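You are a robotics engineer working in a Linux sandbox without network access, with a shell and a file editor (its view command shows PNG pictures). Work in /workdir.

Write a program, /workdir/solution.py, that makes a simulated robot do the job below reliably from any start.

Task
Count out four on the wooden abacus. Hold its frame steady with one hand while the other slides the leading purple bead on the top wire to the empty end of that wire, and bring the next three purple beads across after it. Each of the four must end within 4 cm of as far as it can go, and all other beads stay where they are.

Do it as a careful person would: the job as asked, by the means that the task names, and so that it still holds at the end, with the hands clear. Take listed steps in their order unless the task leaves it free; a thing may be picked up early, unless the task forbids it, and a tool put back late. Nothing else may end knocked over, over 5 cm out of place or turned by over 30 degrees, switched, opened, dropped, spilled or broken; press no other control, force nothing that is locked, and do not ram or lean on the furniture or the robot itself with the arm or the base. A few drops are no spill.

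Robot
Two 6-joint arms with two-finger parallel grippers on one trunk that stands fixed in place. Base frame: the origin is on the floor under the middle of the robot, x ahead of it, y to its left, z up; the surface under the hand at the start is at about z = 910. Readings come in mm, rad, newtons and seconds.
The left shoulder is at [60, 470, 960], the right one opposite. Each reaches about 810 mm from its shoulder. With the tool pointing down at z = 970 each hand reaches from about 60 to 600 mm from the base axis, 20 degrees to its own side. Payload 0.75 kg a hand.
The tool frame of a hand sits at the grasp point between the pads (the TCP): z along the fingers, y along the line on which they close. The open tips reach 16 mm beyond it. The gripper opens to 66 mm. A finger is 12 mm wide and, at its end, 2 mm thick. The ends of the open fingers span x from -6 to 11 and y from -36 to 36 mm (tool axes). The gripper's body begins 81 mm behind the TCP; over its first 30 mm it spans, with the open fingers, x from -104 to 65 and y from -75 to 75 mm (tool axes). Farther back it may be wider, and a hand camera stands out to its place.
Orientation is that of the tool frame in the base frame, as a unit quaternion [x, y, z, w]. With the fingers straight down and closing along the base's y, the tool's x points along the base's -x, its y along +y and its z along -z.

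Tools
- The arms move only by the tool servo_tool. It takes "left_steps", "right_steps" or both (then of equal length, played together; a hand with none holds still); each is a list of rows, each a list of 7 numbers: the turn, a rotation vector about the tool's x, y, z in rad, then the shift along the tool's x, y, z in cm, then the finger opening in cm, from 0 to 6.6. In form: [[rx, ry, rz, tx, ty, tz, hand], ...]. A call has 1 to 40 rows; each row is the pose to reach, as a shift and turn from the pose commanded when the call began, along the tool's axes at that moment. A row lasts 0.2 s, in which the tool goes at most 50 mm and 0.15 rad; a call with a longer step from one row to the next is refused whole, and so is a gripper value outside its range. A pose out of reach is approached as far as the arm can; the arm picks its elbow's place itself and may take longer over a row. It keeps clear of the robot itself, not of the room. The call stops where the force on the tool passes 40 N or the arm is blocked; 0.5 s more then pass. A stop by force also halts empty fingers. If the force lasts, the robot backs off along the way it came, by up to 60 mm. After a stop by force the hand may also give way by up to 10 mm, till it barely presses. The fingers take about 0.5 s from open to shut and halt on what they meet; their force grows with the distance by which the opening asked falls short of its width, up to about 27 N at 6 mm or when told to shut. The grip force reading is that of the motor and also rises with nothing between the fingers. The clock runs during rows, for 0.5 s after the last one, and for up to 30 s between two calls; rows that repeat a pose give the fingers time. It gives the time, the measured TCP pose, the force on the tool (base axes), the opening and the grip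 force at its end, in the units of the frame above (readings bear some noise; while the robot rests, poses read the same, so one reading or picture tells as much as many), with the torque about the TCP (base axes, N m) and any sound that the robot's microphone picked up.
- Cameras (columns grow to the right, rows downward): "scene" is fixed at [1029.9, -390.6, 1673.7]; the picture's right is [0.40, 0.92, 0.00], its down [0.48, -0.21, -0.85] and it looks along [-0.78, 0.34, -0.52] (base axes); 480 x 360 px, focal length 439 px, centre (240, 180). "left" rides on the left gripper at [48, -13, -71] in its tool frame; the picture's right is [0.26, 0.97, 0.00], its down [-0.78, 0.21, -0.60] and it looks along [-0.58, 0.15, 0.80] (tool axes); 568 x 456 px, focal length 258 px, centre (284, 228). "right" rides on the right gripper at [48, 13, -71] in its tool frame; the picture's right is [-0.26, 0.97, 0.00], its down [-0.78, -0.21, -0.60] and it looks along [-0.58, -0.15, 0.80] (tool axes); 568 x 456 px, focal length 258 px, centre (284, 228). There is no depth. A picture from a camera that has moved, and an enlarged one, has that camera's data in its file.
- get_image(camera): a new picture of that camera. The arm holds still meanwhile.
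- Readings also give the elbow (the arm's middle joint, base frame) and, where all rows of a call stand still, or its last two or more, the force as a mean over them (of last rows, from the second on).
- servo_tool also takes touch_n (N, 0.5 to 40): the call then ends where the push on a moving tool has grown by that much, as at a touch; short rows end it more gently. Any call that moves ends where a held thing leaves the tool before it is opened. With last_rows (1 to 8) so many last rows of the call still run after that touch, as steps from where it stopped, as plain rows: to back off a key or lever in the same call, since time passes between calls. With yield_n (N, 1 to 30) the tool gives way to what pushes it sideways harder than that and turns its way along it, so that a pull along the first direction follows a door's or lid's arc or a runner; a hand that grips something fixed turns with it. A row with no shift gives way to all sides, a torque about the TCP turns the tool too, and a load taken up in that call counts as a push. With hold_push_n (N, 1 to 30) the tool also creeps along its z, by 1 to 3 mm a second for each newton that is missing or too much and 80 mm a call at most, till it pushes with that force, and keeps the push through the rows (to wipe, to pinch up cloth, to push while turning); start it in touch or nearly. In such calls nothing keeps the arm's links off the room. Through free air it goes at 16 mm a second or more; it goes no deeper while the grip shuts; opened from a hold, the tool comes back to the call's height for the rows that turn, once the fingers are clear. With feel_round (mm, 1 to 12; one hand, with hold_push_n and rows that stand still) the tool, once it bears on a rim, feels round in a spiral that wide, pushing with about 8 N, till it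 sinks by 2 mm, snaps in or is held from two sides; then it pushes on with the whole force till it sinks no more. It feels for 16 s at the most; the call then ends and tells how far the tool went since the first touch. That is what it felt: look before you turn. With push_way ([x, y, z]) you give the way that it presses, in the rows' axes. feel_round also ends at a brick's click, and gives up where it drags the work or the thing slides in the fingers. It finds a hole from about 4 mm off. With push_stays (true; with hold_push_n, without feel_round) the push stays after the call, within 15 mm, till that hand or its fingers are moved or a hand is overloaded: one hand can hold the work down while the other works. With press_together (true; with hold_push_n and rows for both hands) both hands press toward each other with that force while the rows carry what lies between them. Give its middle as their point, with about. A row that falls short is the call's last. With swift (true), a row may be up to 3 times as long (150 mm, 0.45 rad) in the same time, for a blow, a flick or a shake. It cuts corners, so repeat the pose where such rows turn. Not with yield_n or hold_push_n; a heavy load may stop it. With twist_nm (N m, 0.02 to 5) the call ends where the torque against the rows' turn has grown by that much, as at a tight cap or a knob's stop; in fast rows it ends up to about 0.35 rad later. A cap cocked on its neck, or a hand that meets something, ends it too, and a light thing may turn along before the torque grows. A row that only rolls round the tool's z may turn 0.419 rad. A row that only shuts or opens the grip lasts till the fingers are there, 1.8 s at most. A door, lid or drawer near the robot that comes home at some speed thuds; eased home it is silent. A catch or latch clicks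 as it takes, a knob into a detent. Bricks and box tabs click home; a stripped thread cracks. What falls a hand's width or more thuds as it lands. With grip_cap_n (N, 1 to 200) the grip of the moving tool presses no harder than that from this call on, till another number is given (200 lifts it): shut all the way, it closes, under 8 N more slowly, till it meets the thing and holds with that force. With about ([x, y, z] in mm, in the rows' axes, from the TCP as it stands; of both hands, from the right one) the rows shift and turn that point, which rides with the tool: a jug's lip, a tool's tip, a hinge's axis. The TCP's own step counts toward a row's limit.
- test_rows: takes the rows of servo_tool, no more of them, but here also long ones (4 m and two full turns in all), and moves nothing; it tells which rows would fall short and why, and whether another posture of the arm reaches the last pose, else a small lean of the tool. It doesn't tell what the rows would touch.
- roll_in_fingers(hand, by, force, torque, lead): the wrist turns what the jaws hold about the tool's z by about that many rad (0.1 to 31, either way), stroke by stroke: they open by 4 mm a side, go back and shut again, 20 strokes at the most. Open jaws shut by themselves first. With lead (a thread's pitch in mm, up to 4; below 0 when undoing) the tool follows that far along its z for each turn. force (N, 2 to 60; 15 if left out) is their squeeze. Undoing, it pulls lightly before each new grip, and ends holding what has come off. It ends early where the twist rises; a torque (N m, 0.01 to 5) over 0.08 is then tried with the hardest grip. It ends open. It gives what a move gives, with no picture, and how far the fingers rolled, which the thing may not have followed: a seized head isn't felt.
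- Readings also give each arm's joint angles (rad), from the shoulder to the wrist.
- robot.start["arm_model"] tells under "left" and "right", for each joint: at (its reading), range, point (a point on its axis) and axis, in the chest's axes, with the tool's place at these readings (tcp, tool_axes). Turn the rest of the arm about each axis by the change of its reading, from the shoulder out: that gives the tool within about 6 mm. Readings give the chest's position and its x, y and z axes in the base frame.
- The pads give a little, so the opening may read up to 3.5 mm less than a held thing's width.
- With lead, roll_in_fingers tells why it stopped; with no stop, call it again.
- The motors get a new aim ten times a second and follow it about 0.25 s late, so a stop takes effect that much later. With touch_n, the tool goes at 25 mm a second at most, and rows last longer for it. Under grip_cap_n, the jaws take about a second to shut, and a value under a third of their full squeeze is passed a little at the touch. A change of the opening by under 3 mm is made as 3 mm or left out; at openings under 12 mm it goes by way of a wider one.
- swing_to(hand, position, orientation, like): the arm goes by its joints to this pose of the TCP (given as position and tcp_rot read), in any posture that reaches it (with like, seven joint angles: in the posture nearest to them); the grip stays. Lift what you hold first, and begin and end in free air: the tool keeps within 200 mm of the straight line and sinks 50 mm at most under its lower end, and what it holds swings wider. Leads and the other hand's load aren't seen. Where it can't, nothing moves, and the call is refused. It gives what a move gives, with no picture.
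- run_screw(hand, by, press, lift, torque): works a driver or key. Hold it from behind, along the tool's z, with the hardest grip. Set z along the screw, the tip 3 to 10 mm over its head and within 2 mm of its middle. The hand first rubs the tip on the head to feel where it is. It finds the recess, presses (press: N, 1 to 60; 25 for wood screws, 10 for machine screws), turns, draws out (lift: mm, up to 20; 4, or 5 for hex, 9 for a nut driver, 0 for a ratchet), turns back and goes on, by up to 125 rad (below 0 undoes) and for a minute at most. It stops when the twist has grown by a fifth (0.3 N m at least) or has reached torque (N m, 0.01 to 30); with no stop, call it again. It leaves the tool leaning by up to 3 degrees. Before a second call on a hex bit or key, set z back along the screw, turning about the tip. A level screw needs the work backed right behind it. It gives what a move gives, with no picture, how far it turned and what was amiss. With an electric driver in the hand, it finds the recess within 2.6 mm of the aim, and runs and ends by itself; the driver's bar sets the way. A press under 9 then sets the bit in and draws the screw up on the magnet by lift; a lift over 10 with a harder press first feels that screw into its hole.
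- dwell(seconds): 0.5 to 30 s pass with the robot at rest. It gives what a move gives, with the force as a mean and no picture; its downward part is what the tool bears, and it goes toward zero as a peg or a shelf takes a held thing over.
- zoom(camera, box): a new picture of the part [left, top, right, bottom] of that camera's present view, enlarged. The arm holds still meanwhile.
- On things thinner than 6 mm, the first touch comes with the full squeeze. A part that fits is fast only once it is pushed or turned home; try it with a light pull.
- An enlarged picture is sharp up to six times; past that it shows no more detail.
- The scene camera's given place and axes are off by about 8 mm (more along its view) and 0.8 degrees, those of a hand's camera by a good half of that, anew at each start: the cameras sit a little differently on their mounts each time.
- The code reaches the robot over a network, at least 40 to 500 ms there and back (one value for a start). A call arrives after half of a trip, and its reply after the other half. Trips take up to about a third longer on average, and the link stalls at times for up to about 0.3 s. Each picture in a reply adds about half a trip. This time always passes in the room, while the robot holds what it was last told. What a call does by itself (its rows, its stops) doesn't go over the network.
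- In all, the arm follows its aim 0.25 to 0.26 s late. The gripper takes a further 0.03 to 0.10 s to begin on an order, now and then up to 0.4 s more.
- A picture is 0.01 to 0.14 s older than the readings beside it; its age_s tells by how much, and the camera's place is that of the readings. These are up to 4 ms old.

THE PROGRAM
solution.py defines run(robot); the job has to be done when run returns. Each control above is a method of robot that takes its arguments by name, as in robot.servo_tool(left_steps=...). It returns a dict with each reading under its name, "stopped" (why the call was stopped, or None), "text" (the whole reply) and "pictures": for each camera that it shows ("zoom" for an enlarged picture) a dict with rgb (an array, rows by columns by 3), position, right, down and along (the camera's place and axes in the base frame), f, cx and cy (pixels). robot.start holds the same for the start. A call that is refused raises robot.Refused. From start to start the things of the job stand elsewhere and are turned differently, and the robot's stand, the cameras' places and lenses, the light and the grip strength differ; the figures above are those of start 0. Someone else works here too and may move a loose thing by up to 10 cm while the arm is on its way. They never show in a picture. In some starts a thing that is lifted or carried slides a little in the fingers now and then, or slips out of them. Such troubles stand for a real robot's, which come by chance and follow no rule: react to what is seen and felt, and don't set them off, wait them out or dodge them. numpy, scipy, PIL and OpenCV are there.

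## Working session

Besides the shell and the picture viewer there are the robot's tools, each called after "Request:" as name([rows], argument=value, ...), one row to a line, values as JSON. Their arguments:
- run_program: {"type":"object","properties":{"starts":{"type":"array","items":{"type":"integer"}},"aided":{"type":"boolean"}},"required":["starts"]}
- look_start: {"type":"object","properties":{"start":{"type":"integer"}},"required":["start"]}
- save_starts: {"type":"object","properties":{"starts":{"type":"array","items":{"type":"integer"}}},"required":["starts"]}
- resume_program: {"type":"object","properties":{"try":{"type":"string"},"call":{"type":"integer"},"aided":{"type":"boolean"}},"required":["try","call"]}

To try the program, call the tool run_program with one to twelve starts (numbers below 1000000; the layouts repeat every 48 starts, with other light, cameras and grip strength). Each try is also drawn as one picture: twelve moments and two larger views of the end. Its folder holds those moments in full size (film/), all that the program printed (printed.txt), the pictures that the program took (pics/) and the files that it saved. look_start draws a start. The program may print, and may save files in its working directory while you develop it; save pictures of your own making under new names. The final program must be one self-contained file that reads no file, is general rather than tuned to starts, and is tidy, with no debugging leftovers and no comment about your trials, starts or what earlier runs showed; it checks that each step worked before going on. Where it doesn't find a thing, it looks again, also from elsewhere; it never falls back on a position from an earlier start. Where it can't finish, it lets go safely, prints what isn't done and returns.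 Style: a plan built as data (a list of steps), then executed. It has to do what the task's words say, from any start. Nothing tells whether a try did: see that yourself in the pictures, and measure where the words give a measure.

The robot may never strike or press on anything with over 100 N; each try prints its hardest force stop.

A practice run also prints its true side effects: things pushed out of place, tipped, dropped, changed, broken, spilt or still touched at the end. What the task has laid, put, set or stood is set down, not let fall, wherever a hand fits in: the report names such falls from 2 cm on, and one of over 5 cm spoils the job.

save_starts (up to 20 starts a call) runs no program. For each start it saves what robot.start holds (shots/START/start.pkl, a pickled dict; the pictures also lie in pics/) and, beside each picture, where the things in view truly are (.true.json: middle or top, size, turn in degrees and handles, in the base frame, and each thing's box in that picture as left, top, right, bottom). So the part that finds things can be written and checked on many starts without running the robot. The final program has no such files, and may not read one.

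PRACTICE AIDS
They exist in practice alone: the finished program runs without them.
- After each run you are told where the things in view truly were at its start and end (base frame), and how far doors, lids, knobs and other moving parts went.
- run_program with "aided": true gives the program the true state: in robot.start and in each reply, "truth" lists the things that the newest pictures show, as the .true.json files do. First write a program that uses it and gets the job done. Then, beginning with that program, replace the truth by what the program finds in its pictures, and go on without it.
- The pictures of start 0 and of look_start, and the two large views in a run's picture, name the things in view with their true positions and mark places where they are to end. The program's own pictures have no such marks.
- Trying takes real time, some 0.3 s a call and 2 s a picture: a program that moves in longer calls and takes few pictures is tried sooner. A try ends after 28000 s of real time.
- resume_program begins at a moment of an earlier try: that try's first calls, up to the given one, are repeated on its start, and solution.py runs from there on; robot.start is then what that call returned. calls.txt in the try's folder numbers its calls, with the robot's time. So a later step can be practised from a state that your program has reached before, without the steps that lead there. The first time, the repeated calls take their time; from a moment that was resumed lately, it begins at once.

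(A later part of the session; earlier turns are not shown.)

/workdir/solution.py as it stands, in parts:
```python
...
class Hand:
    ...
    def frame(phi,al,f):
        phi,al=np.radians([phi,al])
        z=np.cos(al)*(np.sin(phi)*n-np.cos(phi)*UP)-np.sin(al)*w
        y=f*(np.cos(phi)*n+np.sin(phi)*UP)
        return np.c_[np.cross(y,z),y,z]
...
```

View /tmp/a.png

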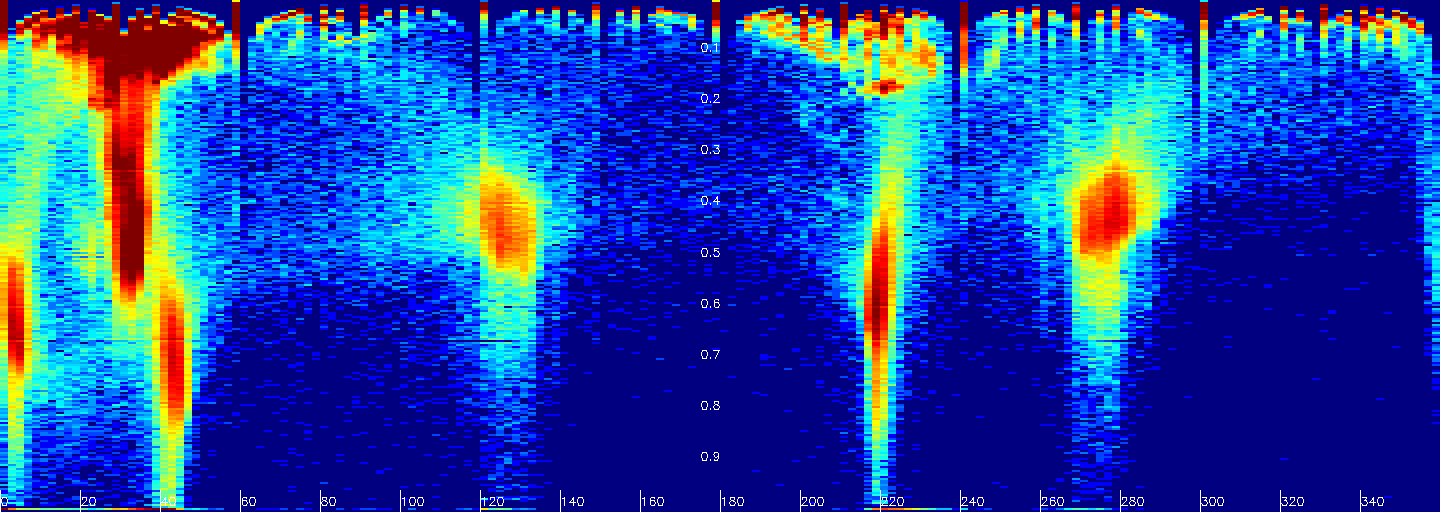

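```bash
cd /workdir/dev; cat > p1_see.py <<'EOF'
import cv2
import numpy as np
from scipy.optimize import least_squares
from scipy.spatial.transform import Rotation as Rot

# Units are mm and rad. The abacus frame has its origin on the counter under the middle of the
# frame, u along the wires toward their empty end, v across them and z up.
UP = np.array([0.0, 0.0, 1.0])
COUNTER_Z = 910.0
WIRE_Z = np.array([229.0, 184.0, 139.0, 94.0, 49.0])    # purple, blue, green, yellow, red
PITCH = 20.5
HOME = -151.0 + PITCH * np.arange(10)                   # bead middles, packed at the full end
TRAVEL = 116.0
BEAD_RADIUS, BEAD_HALF = 13.8, 11.0                     # a bead taken as an ellipsoid
POST_U = 170.0
POST_HALF = np.array([8.0, 10.0, 125.0])
FOOT_HALF = np.array([8.0, 50.0, 7.0])
WOOD = 5
# Lowest and highest hue and saturation of the five rows and of the wood.
COLOURS = [(250, 305, 0.26, 1), (205, 238, 0.36, 1), (100, 155, 0.27, 1),
           (38, 56, 0.60, 1), (-12, 14, 0.45, 1), (24, 42, 0.36, 0.70)]


def unit(v):
    v = np.asarray(v, float)
    return v / np.maximum(np.linalg.norm(v, axis=-1, keepdims=True), 1e-9)


def turn(vector):
    return Rot.from_rotvec(vector).as_matrix()


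class Pose:
    """A frame given by its origin and its axes (columns)."""

    def __init__(self, p, R):
        self.p, self.R = np.array(p, float), np.array(R, float)

    def __matmul__(self, other):
        return Pose(self.outer(other.p), self.R @ other.R)

    def inverse(self):
        return Pose(-self.R.T @ self.p, self.R.T)

    def outer(self, points):
        return np.asarray(points, float) @ self.R.T + self.p

    def inner(self, points):
        return (np.asarray(points, float) - self.p) @ self.R

    def shifted(self, by):
        return Pose(self.p + by, self.R)

    def backed(self, distance):
        return self.shifted(-distance * self.R[:, 2])

    def levelled(self):
        return Pose(self.p, turn(np.arctan2(self.R[1, 0], self.R[0, 0]) * UP))


class View:
    """One picture with its camera and a colour label for each pixel."""

    def __init__(self, picture):
        self.camera = Pose(picture["position"], Rot.from_matrix(
            np.c_[picture["right"], picture["down"], picture["along"]]).as_matrix())
        self.f = picture["f"]
        self.centre = np.array([picture["cx"], picture["cy"]]) - 0.5
        self.rgb = cv2.GaussianBlur(picture["rgb"].astype(np.float32) / 255, (0, 0), 0.7)
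        self.size = np.array(self.rgb.shape[1::-1])
        hue, sat, val = cv2.split(cv2.cvtColor(self.rgb, cv2.COLOR_RGB2HSV))
        hue = np.where(hue > 330, hue - 360, hue)
        self.label = np.full(hue.shape, -1)
        for k, (h0, h1, s0, s1) in reversed(list(enumerate(COLOURS))):
            self.label[(hue > h0) & (hue < h1) & (sat > s0) & (sat <= s1) & (sat * val > 0.07)] = k
        self.masks = [cv2.medianBlur((self.label == k).astype(np.uint8), 3) for k in range(6)]
        self.covered = np.zeros(hue.shape, np.uint8)

    def project(self, points):
        c = self.camera.inner(points)
        depth = np.maximum(c[..., 2], 1e-3)
        return self.centre + self.f * c[..., :2] / depth[..., None], depth

    def pixels(self, points):
        """Row and column under each point, its depth, and whether it is in clear view."""
        xy, depth = self.project(points)
        col, row = np.moveaxis(np.clip(np.rint(xy), 0, self.size - 1).astype(int), -1, 0)
        seen = ((xy >= 0) & (xy <= self.size - 1)).all(-1) & (self.covered[row, col] == 0)
        return row, col, depth, seen

    def rays(self, xy):
        return unit(np.c_[(xy - self.centre) / self.f, np.ones(len(xy))]) @ self.camera.R.T


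def bead_table(top):
    """Places along the wire of all beads, given those of the top wire."""
    return np.vstack([top, np.tile(HOME, (4, 1))])


def probe_points(top):
    """Points of the abacus that must show a colour (weight > 0) or must not (weight < 0)."""
    probes = []
    for k, (z, beads) in enumerate(zip(WIRE_Z, bead_table(top))):
        probes += [(u, 0, z, k, 1.0) for u in beads]
        bare = [u for u in (-200, 62, 76, 95) if np.abs(beads - u).min() > 27]
        probes += [(u, 0, z, k, -1.0) for u in bare]
    probes += [(u, 0, z, WOOD, 0.6) for u in (-POST_U, POST_U) for z in np.linspace(25, 235, 8)]
    probes = np.array(probes)
    return probes[:, :3], probes[:, 3].astype(int), probes[:, 4]


def rough_fit(view, guess, spread, top, draws):
    """Search round a guess (spread: shift and turn, base axes) for the best match of colours."""
    points, colour, weight = probe_points(top)
    inside = np.array([cv2.distanceTransform(m, cv2.DIST_L2, 3)
                       - cv2.distanceTransform(1 - m, cv2.DIST_L2, 3) for m in view.masks])
    pivot = np.array([0.0, 0.0, 160.0])

    def score(x, blur):
        R = turn(x[:, 3:]) @ guess.R
        world = (points - pivot) @ R.transpose(0, 2, 1) + (guess.outer(pivot) + x[:, :3])[:, None]
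        row, col, depth, seen = view.pixels(world)
        deep = inside[colour, row, col].clip(-500, 500) * depth / view.f
        match = np.clip((deep + blur) / (blur + 6), 0, 1)
        gain = np.where(weight > 0, match - 0.3, 2 * np.clip(deep / 6 + 0.5, 0, 1))
        return (seen * weight * gain).sum(1) - 0.3 * ((x / spread) ** 2).sum(1)

    random = np.random.default_rng(0)
    x = random.normal(size=(draws, 6)) * spread
    for blur in np.geomspace(30, 3, 14):
        best = x[np.argsort(-score(x, blur))[:80]]
        a, b, c = (best[random.integers(len(best), size=1200)] for _ in range(3))
        step = (b - c) * random.uniform(0, 0.7, (1200, 1))
        jitter = random.normal(size=(1200, 6)) * blur * np.minimum(
            [0.4, 0.4, 0.4, 0.003, 0.003, 0.003], np.array(spread) / 60)
        x = np.vstack([best, a + step + jitter])
    x = x[np.argmax(score(x, 3))]
    R = turn(x[3:]) @ guess.R
    return Pose(guess.outer(pivot) + x[:3] - R @ pivot, R)


def outline_gaps(eye, rays, colour, top):
    """How far each ray (abacus frame) passes outside the parts of its colour."""
    gaps = np.empty(len(rays))
    bead = colour != WOOD
    stretch = np.array([BEAD_RADIUS / BEAD_HALF, 1, 1])
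    u = bead_table(top)[colour[bead]]
    middles = np.stack([u, 0 * u, 0 * u + WIRE_Z[colour[bead], None]], -1)
    off = np.cross((middles - eye) * stretch, unit(rays[bead] * stretch)[:, None])
    gaps[bead] = np.sqrt((off ** 2).sum(-1).min(1)) - BEAD_RADIUS
    normals = unit(np.cross(rays[~bead, None], np.eye(3)))
    boxes = [([u, 0, half[2]], half) for u in (-POST_U, POST_U) for half in (POST_HALF, FOOT_HALF)]
    gaps[~bead] = np.min([(np.abs(normals @ (middle - eye)) - np.abs(normals) @ half).max(1)
                          for middle, half in boxes], axis=0)
    return gaps


def outline_pixels(view):
    """Points on the borders of the coloured patches, with their colours."""
    found = []
    for k, mask in enumerate(view.masks):
        for down, right in ((1, 0), (0, 1)):
            row, col = np.nonzero(np.diff(mask, axis=right))
            clear = view.covered[row, col] == 0
            found.append(np.c_[col + right / 2, row + down / 2, np.full(len(row), k)][clear])
    found = np.vstack(found)
    return found[:, :2], found[:, 2].astype(int)


def fine_fit(view, pose, top):
    """Pull the outline of the model onto the borders in the picture."""
    xy, colour = outline_pixels(view)
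    rays = view.rays(xy)
    pivot = np.array([0.0, 0.0, 160.0])

    def moved(x):
        R = turn(x[3:] / 150)
        return pose @ Pose(pivot + x[:3] - R @ pivot, R)

    def gaps(x, chosen):
        trial = moved(x)
        return outline_gaps(trial.inner(view.camera.p), rays[chosen] @ trial.R, colour[chosen], top)

    x = np.zeros(6)
    near = np.nonzero(np.abs(gaps(x, slice(None))) < 12)[0]
    near = np.random.default_rng(0).permutation(near)[:1500]
    for scale in np.r_[np.geomspace(4, 1, 10), 1, 1, 1]:
        r = gaps(x, near)
        J = np.stack([(gaps(x + 0.1 * e, near) - r) / 0.1 for e in np.eye(6)], 1)
        w = np.where(colour[near] == WOOD, 0.5, 1) / (1 + (r / scale) ** 2) ** 2
        x -= np.linalg.solve(J.T @ (w[:, None] * J) + 0.3 * np.eye(6), J.T @ (w * r))
    return moved(x), int((np.abs(gaps(x, near)) < 1.5).sum())


def agreement(view, pose, top):
    """Share of the beads in view that show their colour, and how many do."""
    points, colour, weight = probe_points(top)
    row, col, _, seen = view.pixels(pose.outer(points))
    seen &= (weight > 0) & (colour != WOOD)
    hits = int((np.array(view.masks)[colour, row, col][seen] > 0).sum())
    return hits / max(seen.sum(), 1), hits
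EOF
cat > util.py <<'EOF'
import pickle,json,cv2,numpy as np
def true_pose(S,things):
    a=[t for t in things if t['name']=='abacus'][0]
    return S.Pose([a['centre'][0],a['centre'][1],a['centre'][2]-125],S.turn(np.radians(a['yaw'])*S.UP))
def overlay(S,view,pose,top,txt=''):
    im=(view.rgb*255).astype(np.uint8).copy()
    h,w=im.shape[:2]; g=np.stack(np.meshgrid(np.arange(w),np.arange(h)),-1).reshape(-1,2).astype(float)
    rays=view.rays(g)@pose.R; eye=pose.inner(view.camera.p)
    for k in range(6):
        m=(S.outline_gaps(eye,rays,np.full(len(g),k),top)<0).reshape(h,w).astype(np.uint8)
        cs,_=cv2.findContours(m,cv2.RETR_LIST,cv2.CHAIN_APPROX_NONE); cv2.drawContours(im,cs,-1,(0,255,255),1)
    cs,_=cv2.findContours(view.covered,cv2.RETR_LIST,cv2.CHAIN_APPROX_NONE); cv2.drawContours(im,cs,-1,(255,0,255),1)
    cv2.putText(im,txt,(5,20),0,.6,(255,0,0),2)
    return im
def sheet(ims,cols,path='/tmp/a.png'):
    h=max(i.shape[0] for i in ims); w=max(i.shape[1] for i in ims)
    W=np.zeros((h*((len(ims)+cols-1)//cols),w*cols,3),np.uint8)
    for i,im in enumerate(ims): W[h*(i//cols):h*(i//cols)+im.shape[0],w*(i%cols):w*(i%cols)+im.shape[1]]=im
    cv2.imwrite(path,W[...,::-1])
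EOF
cat > t1.py <<'EOF'
import p1_see as S, time
from util import *
np.set_printoptions(precision=1,suppress=True,linewidth=200)
mid=S.Pose([460,0,910],np.eye(3))
for s in range(48):
    st=pickle.load(open(f'../shots/{s}/start.pkl','rb')); T=true_pose(S,json.load(open(f'../shots/{s}/pics/000_scene.true.json'))['things'])
    v=S.View(st['pictures']['scene']); t=time.time()
    r=S.rough_fit(v,mid,np.array([130,170,10,.015,.015,2.5]),S.HOME,12000); t1=time.time()
    p,n=S.fine_fit(v,r,S.HOME)
    e=lambda p:np.r_[p.outer([0,0,160])-T.outer([0,0,160]),np.degrees(S.Rot.from_matrix(p.R@T.R.T).as_rotvec())]
    print(s,e(r),e(p),n,np.round(S.agreement(v,p,S.HOME),2),'%.1f %.1f'%(t1-t,time.time()-t1))
EOF
python3 t1.py
```

```text
0 [20.7 12.3  1.1  0.2 -0.3  0.5] [22.  10.5  7.8 -0.4 -1.6  0.6] 585 [ 1. 50.] 0.5 0.2
1 [ 3.8  6.3  0.3  0.  -0.1 -0.8] [ 3.3  5.3  2.   0.5 -1.3 -1.3] 617 [ 1. 50.] 0.4 0.2
2 [ 2.1 13.3  0.2  0.   0.  -3.2] [-6.7 13.2 -3.9  0.9  0.2 -0.9] 814 [ 1. 50.] 0.4 0.2
3 [10.5  0.6  0.6  0.   0.1 -1.8] [ 6.9  1.2 -2.4 -0.1  0.9 -1.1] 755 [ 1. 50.] 0.4 0.2
4 [-20.9   2.6   1.1   0.1   0.1  -0.3] [-23.8   3.7  -2.9   0.6   1.2   0.8] 596 [ 1. 50.] 0.4 0.2
5 [ 5.9 14.3 -0.1 -0.  -0.   1.7] [-3.5 11.5 -7.   0.5 -1.  -0.3] 716 [ 1. 50.] 0.4 0.2
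6 [-7.6 -8.6 -2.3  0.   0.2 -2.1] [-16.4 -10.8 -15.   -0.8   0.9  -0.8] 644 [ 1. 50.] 0.4 0.2
7 [ 8.   7.  -0.1  0.1  0.   1.2] [9.1 9.3 3.5 0.3 0.3 0.1] 711 [ 1. 50.] 0.5 0.2
8 [15.3  9.3 -0.7 -0.1 -0.   1.2] [10.3  8.  -1.6  0.2  0.5  1.2] 471 [ 1. 50.] 0.4 0.2
9 [ 9.3  3.3  3.7  0.2  0.  -2.2] [-0.5  3.6 -3.   0.4 -0.7 -1.9] 614 [ 1. 50.] 0.4 0.2
10 [-13.7  -0.7  -0.   -0.    0.   -1.8] [-15.   -0.8  -1.3   0.1   0.4   0.1] 678 [ 1. 50.] 0.4 0.2
11 [10.1  6.2 -2.1  0.2  0.1  0.7] [ 4.   6.4 -7.3  0.5  0.7  1.4] 679 [ 1. 50.] 0.5 0.2
12 [-10.   -2.8   5.7  -0.2   0.2   1.3] [-16.3  -3.7   0.8  -0.   -0.5   1.2] 477 [ 1. 50.] 0.4 0.2
13 [ 2.9  0.7 -3.1 -0.   0.  -1.2] [ 2.7  1.3 -4.5  1.3 -3.  -0.9] 511 [ 1. 49.] 0.4 0.2
14 [ 8.7  4.6  1.2  0.1 -0.2 -0.8] [ -7.8  -8.  -16.    0.    1.1   0.4] 541 [ 1. 50.] 0.4 0.2
15 [-16.2   6.9   0.2   0.1   0.   -0. ] [-16.9   6.1   1.5   0.3  -0.4  -0.1] 581 [ 1. 50.] 0.5 0.2
16 [ 13.2 -13.9  -1.   -0.6   0.   -1.8] [  6.1   1.4 -10.3  -1.7  -1.9  -1. ] 660 [ 1. 50.] 0.4 0.2
17 [ 30.6 -12.8   1.4   0.3  -0.1  -0. ] [ 37.5 -21.2  -7.5   1.1  -0.1  -0.3] 309 [ 1. 50.] 0.4 0.2
18 [2.9 2.3 0.1 0.2 0.  1.2] [-15.5   6.4 -17.4   0.5   1.2   0. ] 657 [ 1. 50.] 0.4 0.2
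19 [ 30.8 -15.   -1.7   0.1   0.1   1. ] [ 53.2 -38.4 -23.   -1.    0.4  -0.6] 385 [ 1. 48.] 0.5 0.2
20 [22.2  3.2  0.9 -0.3 -0.3  0. ] [21.3  3.4 -0.1  0.  -2.8 -1.8] 507 [ 1. 50.] 0.4 0.2
21 [-0.6 -9.  -1.6  0.1 -0.  -1.3] [  4.1 -18.9 -11.    0.4   0.5  -0.5] 333 [ 1. 50.] 0.4 0.2
22 [-3.4  7.7  3.3  0.2  0.  -1. ] [-6.5  9.3 -4.6 -0.2  0.5 -0.4] 770 [ 1. 50.] 0.4 0.2
23 [-35.1  -6.4   0.4  -0.   -0.   -3.2] [-26.8  -4.   10.1  -0.2   1.7  -1.9] 751 [ 1. 50.] 0.5 0.2
24 [-9.8  9.7  4.1  0.   0.2 -0.6] [-11.1   9.1   1.9   0.6   0.   -0.2] 569 [ 1. 50.] 0.4 0.2
25 [ -9.7 -12.8   0.8   0.   -0.    1.1] [-12.8 -11.   -0.6  -0.5  -1.9   1.7] 703 [ 1. 50.] 0.4 0.2
26 [21.2  3.9  1.6  0.2 -0.2 -0.8] [ 13.    3.6 -12.    0.3  -4.7  -0.9] 522 [ 1. 50.] 0.4 0.2
27 [ -9.9 -14.8  -6.4   0.1  -0.1   0.8] [-21.2 -18.6 -23.7  -0.5   0.5   0.5] 597 [ 1. 50.] 0.5 0.2
28 [33.1 20.5 -9.5 -0.  -0.2 -1.8] [ 18.1  11.2 -27.4   0.1  -2.3   0.1] 522 [ 1. 50.] 0.4 0.2
29 [14.8  0.7 -0.8 -0.  -0.   1.7] [  4.3   1.6 -12.6   0.1   0.7   0.9] 658 [ 1. 50.] 0.4 0.2
30 [ 3.1 21.9 -4.5  0.1  0.1 -0.5] [ -3.3  18.3 -17.7   1.2  -1.9  -1. ] 513 [ 1. 50.] 0.4 0.2
31 [ 11.6 -11.8  -5.3  -0.6   0.1  -0.7] [  3.5  -9.5 -10.1  -0.9  -0.3  -0.4] 586 [ 1. 50.] 0.5 0.2
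32 [-5.9  0.6  1.8  0.   0.1 -1.3] [-8.3 -0.   2.4  0.3  1.1 -0.3] 613 [ 1. 50.] 0.4 0.2
33 [ -1.6 -26.9   3.4  -0.1   0.2   3.2] [ -1.7 -20.9   3.7  -0.3   0.2   2.3] 558 [ 1. 50.] 0.4 0.2
34 [-13.6  -0.5  -1.2  -0.3   0.7  -1. ] [-11.5  -3.2   4.8  -1.1  -0.7   0.4] 503 [ 1. 50.] 0.4 0.2
35 [-11.2  11.5  -2.2  -0.1   0.   -1.9] [  5.3  26.1 -18.5   0.2   0.9  -1.3] 355 [ 0.9 46. ] 0.4 0.1
36 [10.1  7.6 -7.5  0.  -0.7  0.5] [  0.7   6.8 -17.9   0.5   0.   -0.9] 568 [ 0.9 44. ] 0.4 0.2
37 [ 7.1 -4.1 -5.6  0.1  0.1  1.5] [ 5.  -4.1 -8.9 -0.2 -0.   1.2] 590 [ 1. 50.] 0.4 0.2
38 [-12.3  20.3   1.2  -0.1  -0.1  -2.5] [-14.7  21.3  -3.2  -0.1   1.1  -1. ] 685 [ 1. 50.] 0.4 0.2
39 [  0.1 -14.6  -4.2  -0.5  -0.   -1.8] [  6.8  -4.6 -14.9  -1.9   3.1  -1.8] 353 [ 0.9 45. ] 0.5 0.2
40 [13.1  7.3 -0.5 -0.1  0.  -1.4] [ 8.5  9.1 -3.   0.4  0.9 -1. ] 654 [ 1. 50.] 0.4 0.2
41 [20.1 23.9  4.6  0.4 -0.2 -0.6] [ 10.6  31.  -11.9   0.6  -0.3  -1.2] 542 [ 1. 49.] 0.4 0.2
42 [-31.5  14.4   3.8  -0.    0.2   1.4] [-35.7  14.1   4.    0.6   2.    0.6] 593 [ 1. 50.] 0.4 0.1
43 [-1.2  6.3 -4.1 -0.   0.2  0. ] [-4.4 10.3 -8.9 -0.2  0.6  1.3] 536 [ 1. 50.] 0.5 0.2
44 [-19.1   3.1  -0.5  -0.1   0.1  -5. ] [-12.3   1.6   4.7  -0.6   0.7  -1.4] 676 [ 1. 50.] 0.4 0.2
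45 [  7.2 -37.1  -3.4   0.1  -0.1   0.2] [ 12.2 -43.8 -12.5  -0.9   0.5  -0.8] 555 [ 0.9 47. ] 0.4 0.2
46 [ 0.2 -2.8  3.1 -0.1 -0.1  1.8] [-0.5 -2.1 -0.1  0.2 -1.6  0. ] 612 [ 1. 50.] 0.4 0.2
47 [-7.1  6.1  4.7  0.4 -0.3 -0. ] [-16.    5.5 -13.6   0.7  -3.3   0.8] 426 [ 1. 50.] 0.5 0.2
```

```bash
cd /workdir/dev; cat > t2.py <<'EOF'
import p1_see as S, time
from util import *
from scipy.optimize import least_squares
np.set_printoptions(precision=2,suppress=True,linewidth=200)
views=[]
for run in ('005_start0','006_start2','007_start2'):
    log=pickle.load(open(f'../runs/{run}/log.pkl','rb'))
    T=true_pose(S,json.load(open(f'../shots/{run[-1]}/pics/000_scene.true.json'))['things'])
    for e in log:
        tag,r=e[0],e[-1]
        for c,P in r.get('pictures',{}).items():
            if (tag in('z1','ab') and P['f']<1500) or (c=='left' and run[2]=='7' and tag not in('start','side','top')):
                v=S.View(P); g=S.rough_fit(v,T,np.array([20,20,20,.06,.06,.06] if c=='left' else [20,20,20,.02,.02,.02]),S.HOME,4000); p,n=S.fine_fit(v,g,S.HOME)
                print(tag,n,np.round(S.agreement(v,p,S.HOME),2),p.outer([33,0,229])-T.outer([33,0,229]),np.degrees(S.Rot.from_matrix(p.R@T.R.T).as_rotvec()))
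                views.append([v,p,tag])
def setg(g):
    S.BEAD_RADIUS,S.BEAD_HALF,S.POST_U=g[:3]; S.POST_HALF=np.array([g[3],g[4],125]); S.HOME=g[5]+g[6]*np.arange(10); S.FOOT_HALF=np.array([g[3],50,g[7]])
g0=np.array([13.8,11,170,8,10,-151,20.5,7])
data=[]
for v,p,tag in views:
    xy,col=S.outline_pixels(v); rays=v.rays(xy); gp=S.outline_gaps(p.inner(v.camera.p),rays@p.R,col,S.HOME); k=np.nonzero(np.abs(gp)<2.5)[0]
    k=np.random.default_rng(0).permutation(k)[:1200]; data.append((v,p,rays[k],col[k]))
for name,sel in (('zoom',data[:2]),('hand',data[2:9]+data[-4:])):
    def f(x):
        setg(x[:8]); out=[]
        for i,(v,p,rays,col) in enumerate(sel):
            q=p@S.Pose(x[8+6*i:11+6*i],S.turn(x[11+6*i:14+6*i]/150)); out.append(S.outline_gaps(q.inner(v.camera.p),rays@q.R,col,S.HOME))
        return np.concatenate(out)
    r=least_squares(f,np.r_[g0,np.zeros(6*len(sel))],loss='cauchy',f_scale=.6,max_nfev=25,diff_step=None); print(name,r.x[:8],np.median(np.abs(r.fun)))
setg(g0)
sheet([overlay(S,views[i][0],views[i][1],S.HOME,views[i][2]) for i in (1,3,7,10,14,16)],3)
EOF
python3 t2.py
```

```text
z1 847 [ 0.88 44.  ] [11.1  15.59 -1.26] [ 0.16 -0.58 -0.18]
ab 1059 [ 1. 50.] [-5.41 12.05 -2.7 ] [ 0.73 -0.01 -0.62]
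pre 670 [ 0.86 43.  ] [  7.84   0.9  -10.24] [-0.23  3.61 -1.07]
stand 601 [ 0.82 41.  ] [ 7.46  3.34 -7.14] [-0.22  3.52 -0.48]
near 610 [ 0.66 33.  ] [ 5.37  4.15 -4.3 ] [-0.24  2.81  0.1 ]
slide10 471 [ 0.68 34.  ] [ 7.98  5.03 -8.01] [-0.74  2.51 -2.87]
slide40 386 [ 0.66 33.  ] [10.65 -0.72 -9.11] [-1.63  3.1  -3.83]
slide116 753 [ 0.72 36.  ] [ 5.6   4.87 -5.13] [-0.9   2.2  -3.06]
slide100 728 [ 0.64 32.  ] [ 5.89  5.96 -5.43] [-0.98  1.53 -1.92]
slide0 617 [ 0.66 33.  ] [ 5.1   4.81 -4.55] [-0.37  2.68  0.03]
slide-60 607 [ 0.77 34.  ] [ 8.68  3.8  -3.85] [-0.28  2.93 -1.04]
up25 586 [ 0.74 35.  ] [ 14.87 -18.12  -5.93] [-0.57  3.48 -1.26]
up0 495 [ 0.75 36.  ] [ 15.8  -15.54  -6.68] [-0.81  3.68 -0.23]
pre 747 [ 1. 28.] [ 7.15 -2.22 -5.33] [-0.55  2.66 -0.42]
stand 768 [ 1. 23.] [ 9.2   1.   -4.85] [-0.88  2.88 -0.04]
near 772 [ 1. 22.] [ 7.25  1.52 -1.76] [-0.84  2.18 -0.48]
slide116 798 [ 1. 16.] [ 9.08  1.35 -3.27] [-0.79  3.1   0.73]
slide-60 803 [ 0.78 31.  ] [ 9.77 -2.02  0.29] [-0.9   2.15 -0.95]
zoom [  12.92   10.06  169.63    7.46    8.58 -150.88   20.47    6.13] 0.4816181492611804
hand [  12.77    9.89  171.35    7.74    9.11 -151.07   20.62    6.27] 0.35425839246244095
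```

View /tmp/a.png

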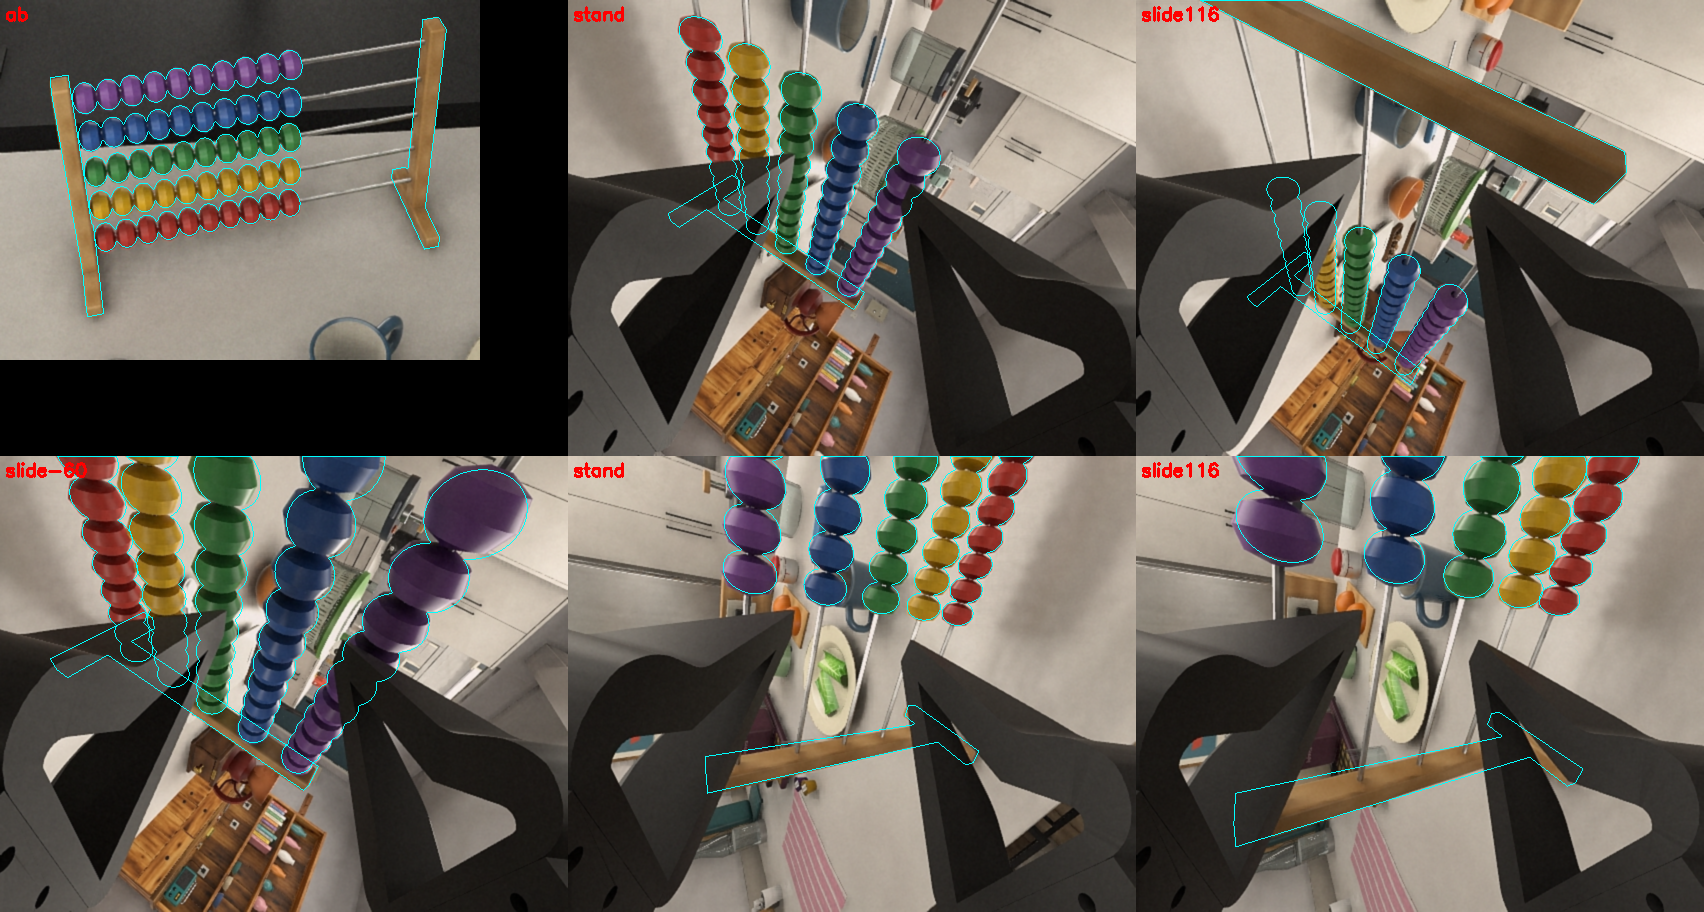

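```bash
cd /workdir/dev; sed -i 's/BEAD_RADIUS, BEAD_HALF = 13.8, 11.0/BEAD_RADIUS, BEAD_HALF = 12.9, 10.0/; s/POST_HALF = np.array(\[8.0, 10.0, 125.0\])/POST_HALF = np.array([7.7, 9.1, 125.0])/; s/FOOT_HALF = np.array(\[8.0, 50.0, 7.0\])/FOOT_HALF = np.array([7.7, 50.0, 6.2])/' p1_see.py
cat > t3.py <<'EOF'
import p1_see as S
from util import *
from scipy.optimize import least_squares
np.set_printoptions(precision=2,suppress=True,linewidth=200)
obs=[]
for s in range(48):
    st=pickle.load(open(f'../shots/{s}/start.pkl','rb'))
    for side in('left','right'):
        P=st['pictures'][side]; v=S.View(P); tool=S.Pose(st[side+'_position'],S.Rot.from_quat(st[side+'_tcp_rot']).as_matrix())
        v.camera=tool.inverse()@v.camera
        if s<2: print(side,v.camera.p,v.camera.R.T.ravel(),v.f)
        g=v.rgb.mean(2); m=(g<0.28).astype(np.uint8); m=cv2.morphologyEx(m,cv2.MORPH_OPEN,np.ones((3,3),np.uint8))
        n,lab=cv2.connectedComponents(m)
        pts=[]
        for sg in(-1,1):
            c,_=v.project(np.array([0,sg*36,0.])); 
            cs,_=cv2.findContours(m,cv2.RETR_LIST,cv2.CHAIN_APPROX_NONE); xy=np.vstack([x[:,0] for x in cs if len(x)>400]).astype(float)
            xy=xy[np.linalg.norm(xy-c,axis=1)<70]; pts.append((sg,xy[::2]))
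        obs.append((v,pts))
def poly(g,sg):
    a,b,o,t,z,sp,sm,sy=g; L=40
    return np.array([[a+sp*L,sg*(o+t+sy*L),z-L],[a,sg*(o+t),z],[a,sg*o,z],[-b,sg*o,z],[-b-sm*L,sg*(o+0.07*L),z-L]])
def res(g,d,v,pts):
    out=[]
    for sg,xy in pts:
        q,_=v.project(poly(g,sg)-d); A=q[:-1];B=q[1:]; e=B-A
        t=np.clip(((xy[:,None]-A)*e).sum(-1)/(e*e).sum(-1),0,1); dv=xy[:,None]-A-t[...,None]*e
        dist=np.linalg.norm(dv,axis=-1); k=dist.argmin(1); i=np.arange(len(xy))
        out.append(dist[i,k]*np.sign(e[k,0]*dv[i,k,1]-e[k,1]*dv[i,k,0])*sg+0.5)
    return np.concatenate(out)
g=np.array([5,5,33,2,16,.2,.36,.4]); D=np.zeros((96,3))
for it in range(6):
    q=[]
    for i,(v,pts) in enumerate(obs):
        r=least_squares(lambda d:res(g,d,v,pts),D[i],loss='cauchy',f_scale=4 if it==0 else 1); D[i]=r.x; q.append(np.median(np.abs(r.fun)))
    ok=np.array(q)<np.percentile(q,75); m=np.median(D[ok],0); print(it,np.median(q),m,D[ok].std(0),D[0::2][ok[0::2]].mean(0),D[1::2][ok[1::2]].mean(0))
    D[:,[0,2]]-=m[[0,2]]; g[0]-=m[0]; g[1]+=m[0]; g[4]-=m[2]
    def f(x):
        gg=x.copy(); gg[2]=33
        return np.concatenate([res(gg,D[i],*obs[i]) for i in np.nonzero(ok)[0]])
    g=least_squares(f,g,loss='cauchy').x; g[2]=33; print(g)
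print(np.sort(q)[-20:]); np.save('D.npy',D)
EOF
python3 t3.py
```

```text
left [ 49.07 -12.74 -70.98] [ 0.26  0.97  0.   -0.78  0.21 -0.6  -0.58  0.15  0.8 ] 257.6
right [ 47.98  12.47 -71.64] [-0.25  0.97  0.   -0.78 -0.2  -0.6  -0.58 -0.15  0.8 ] 257.6
left [ 47.37 -12.54 -70.9 ] [ 0.26  0.97 -0.   -0.78  0.2  -0.6  -0.58  0.16  0.8 ] 257.6
right [ 48.4   13.05 -71.44] [-0.25  0.97 -0.   -0.77 -0.21 -0.6  -0.58 -0.15  0.8 ] 257.6
0 0.744701025671288 [-3.99 -0.05  3.29] [3.63 2.68 4.91] [-3.5   0.08  2.32] [-4.86 -0.58  4.59]
[ 8.5   1.09 33.    0.77 14.31  0.21  0.32  0.43]
1 0.36294700569344207 [-0.35  0.55  0.39] [3.92 2.72 4.8 ] [-0.2   0.38 -1.2 ] [-1.12 -0.14  1.56]
[ 8.83  0.8  33.    0.69 13.95  0.21  0.32  0.43]
2 0.36214382406243373 [-0.16  0.42  0.1 ] [3.92 2.65 4.8 ] [ 0.17  0.38 -1.54] [-0.91 -0.37  1.33]
[ 9.04  0.64 33.    0.54 13.85  0.2   0.32  0.44]
3 0.35880382715453424 [-0.    0.45 -0.11] [3.93 2.65 4.8 ] [ 0.37  0.39 -1.72] [-0.75 -0.37  1.22]
[ 9.04  0.64 33.    0.54 13.95  0.2   0.32  0.44]
4 0.3586541724872443 [-0.    0.45 -0.  ] [3.93 2.65 4.8 ] [ 0.37  0.39 -1.62] [-0.75 -0.37  1.33]
[ 9.04  0.64 33.    0.54 13.95  0.2   0.32  0.44]
5 0.35861675940932836 [ 0.    0.45 -0.  ] [3.93 2.65 4.8 ] [ 0.37  0.39 -1.62] [-0.75 -0.37  1.33]
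[ 9.04  0.64 33.    0.54 13.95  0.2   0.32  0.44]
[0.46 0.46 0.46 0.46 0.47 0.49 0.49 0.5  0.51 0.53 0.57 0.59 0.62 0.64 0.69 0.71 0.72 0.72 0.81 2.14]
```

```bash
cd /workdir/dev; cat >> p1_see.py <<'EOF'


def finger_outline(opening, sign):
    """Corners of a fingertip's outline as its own camera sees it, in the tool frame."""
    y = opening / 2 + TIP_GAP
    return np.array([[15.0, y + 13.7, -15.0], [9.0, y + 0.5, 15.0], [9.0, y, 15.0],
                     [-0.6, y, 15.0], [-10.2, y + 2.1, -15.0]]) * [1, sign, 1]


TIP_GAP = 0.0


def mount_error(shots, mount):
    """Shift of a hand camera that lays the known fingertips onto those in its pictures.

    shots: views with their finger openings; mount: the camera's stated pose in the tool frame.
    """
    def contrast(shifts, width):
        total = np.zeros(len(shifts))
        for view, opening in shots:
            grey = np.log(cv2.GaussianBlur(view.rgb.max(2), (0, 0), width) + 0.1)
            tool = view.camera @ mount.inverse()
            for sign in (-1, 1):
                corners = finger_outline(opening, sign)
                for a, b in ((0, 1), (2, 3), (3, 4)):
                    edge = np.linspace(corners[a], corners[b], 12)[1:-1]
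                    xy = view.project(tool.outer(edge - shifts[:, None]))[0].astype(np.float32)
                    out = unit(xy[:, -1:] - xy[:, :1])[..., ::-1] * [-sign, sign] * 1.5 * width
                    bright, dark = (cv2.remap(grey, (xy + d).astype(np.float32), None,
                                              cv2.INTER_LINEAR) for d in (out, -out))
                    total += np.clip(bright - dark, -0.2, 1.5).sum(1)
        return total / (60 * len(shots))

    best = np.zeros(3)
    for reach, count, width in ((14, 25, 2.0), (2, 11, 1.2), (0.5, 9, 0.8)):
        steps = np.linspace(-reach, reach, count)
        grid = np.stack(np.meshgrid(steps, steps, 1.5 * steps), -1).reshape(-1, 3)
        shifts = best + grid @ mount.R.T
        scores = contrast(shifts, width)
        best = shifts[np.argmax(scores)]
    return best, scores.max()
EOF
cat > t4.py <<'EOF'
import p1_see as S,time
from util import *
np.set_printoptions(precision=2,suppress=True,linewidth=200)
def mount(st,side):
    return S.Pose(st[side+'_position'],S.Rot.from_quat(st[side+'_tcp_rot']).as_matrix()).inverse()@S.View(st['pictures'][side]).camera
log=pickle.load(open('../runs/007_start2/log.pkl','rb')); m=mount(log[0][4],'left')
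shots=[];op=66
for e in log:
    r=e[-1]; op=r.get('left_opening',op)
    if 'left' in r.get('pictures',{}): shots.append((S.View(r['pictures']['left']),op))
for gap in (-1,0,1):
    S.TIP_GAP=gap
    print(gap,[(shots[i][1],*[np.round(x,2) for x in S.mount_error([shots[i]],m)]) for i in (0,1,5,6,10,17)])
S.TIP_GAP=0
D=np.load('D.npy'); E=[]
for s in range(48):
    st=pickle.load(open(f'../shots/{s}/start.pkl','rb'))
    for k,side in enumerate(('left','right')):
        t=time.time(); d,sc=S.mount_error([(S.View(st['pictures'][side]),66)],mount(st,side)); e=d-D[2*s+k]-[0,0,1.05]; E.append([*e,sc])
        if np.abs(e).max()>1.5 or sc<.5: print(s,side,d,e,sc)
print(np.median(E,0),np.std(E,0),np.min(E,0),time.time()-t)
EOF
python3 t4.py | sed 's/np.float64//g; s/array//g'
```

```text
-1 [(66.0, ([-2.2 ,  2.45,  1.29]), (0.82)), (66.0, ([-3.46,  5.85,  8.05]), (0.33)), (65.7, ([-4.82,  5.29,  7.42]), (0.53)), (43.6, ([-5.77,  4.7 , 10.  ]), (0.39)), (43.6, ([-3.17,  2.73,  3.58]), (0.59)), (43.6, ([-3.03,  2.66,  3.16]), (0.59))]
0 [(66.0, ([-1.04,  2.15, -1.56]), (0.81)), (66.0, ([-2.28,  5.54,  5.34]), (0.33)), (65.7, ([-3.63,  4.98,  4.43]), (0.56)), (43.6, ([-3.88,  4.21,  5.66]), (0.39)), (43.6, ([-1.58,  2.42,  0.06]), (0.59)), (43.6, ([-1.12,  2.17, -1.45]), (0.62))]
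1 [(66.0, ([ 0.27,  1.81, -4.51]), (0.79)), (66.0, ([-1.4 ,  5.03,  3.1 ]), (0.33)), (65.7, ([-2.44,  4.67,  1.73]), (0.57)), (43.6, ([-2.02,  3.87,  0.92]), (0.42)), (43.6, ([-2.03,  3.87,  1.13]), (0.54)), (43.6, ([ 0.64,  1.72, -5.49]), (0.6))]
7 right [-0.68 -0.31 -0.55] [ 2.11  2.33 -9.8 ] 0.5466228445370992
24 right [-1.77 -0.47  2.25] [ 0.16  0.29 -1.59] 0.7011332511901855
[-0.08  0.05 -0.3   0.76] [0.24 0.27 1.06 0.07] [-0.33 -0.26 -9.8   0.55] 0.2384953498840332
```

```bash
cd /workdir/dev; cat > t5.py <<'EOF'
import p1_see as S,time
from util import *
def mount(st,side):
    return S.Pose(st[side+'_position'],S.Rot.from_quat(st[side+'_tcp_rot']).as_matrix()).inverse()@S.View(st['pictures'][side]).camera
def draw(v,op,m):
    d,sc=S.mount_error([(v,op)],m); im=cv2.resize((v.rgb**.7*255).astype(np.uint8),None,fx=2,fy=2,interpolation=cv2.INTER_CUBIC)
    for sg in(-1,1):
        xy=v.project((v.camera@m.inverse()).outer(S.finger_outline(op,sg)-d))[0]*2+.5
        cv2.polylines(im,[np.rint(xy).astype(np.int32)],False,(0,255,0),1)
    return im[200:620,200:950]
ims=[]
for s,side in((7,'right'),(24,'right')):
    st=pickle.load(open(f'../shots/{s}/start.pkl','rb')); ims.append(draw(S.View(st['pictures'][side]),66,mount(st,side)))
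log=pickle.load(open('../runs/007_start2/log.pkl','rb')); m=mount(log[0][4],'left')
shots=[];op=66
for e in log:
    r=e[-1]; op=r.get('left_opening',op)
    if 'left' in r.get('pictures',{}): shots.append((S.View(r['pictures']['left']),op))
ims+=[draw(*shots[i],m) for i in(1,6)]
sheet(ims,2)
EOF
python3 t5.py
```

```text
(no output)
```

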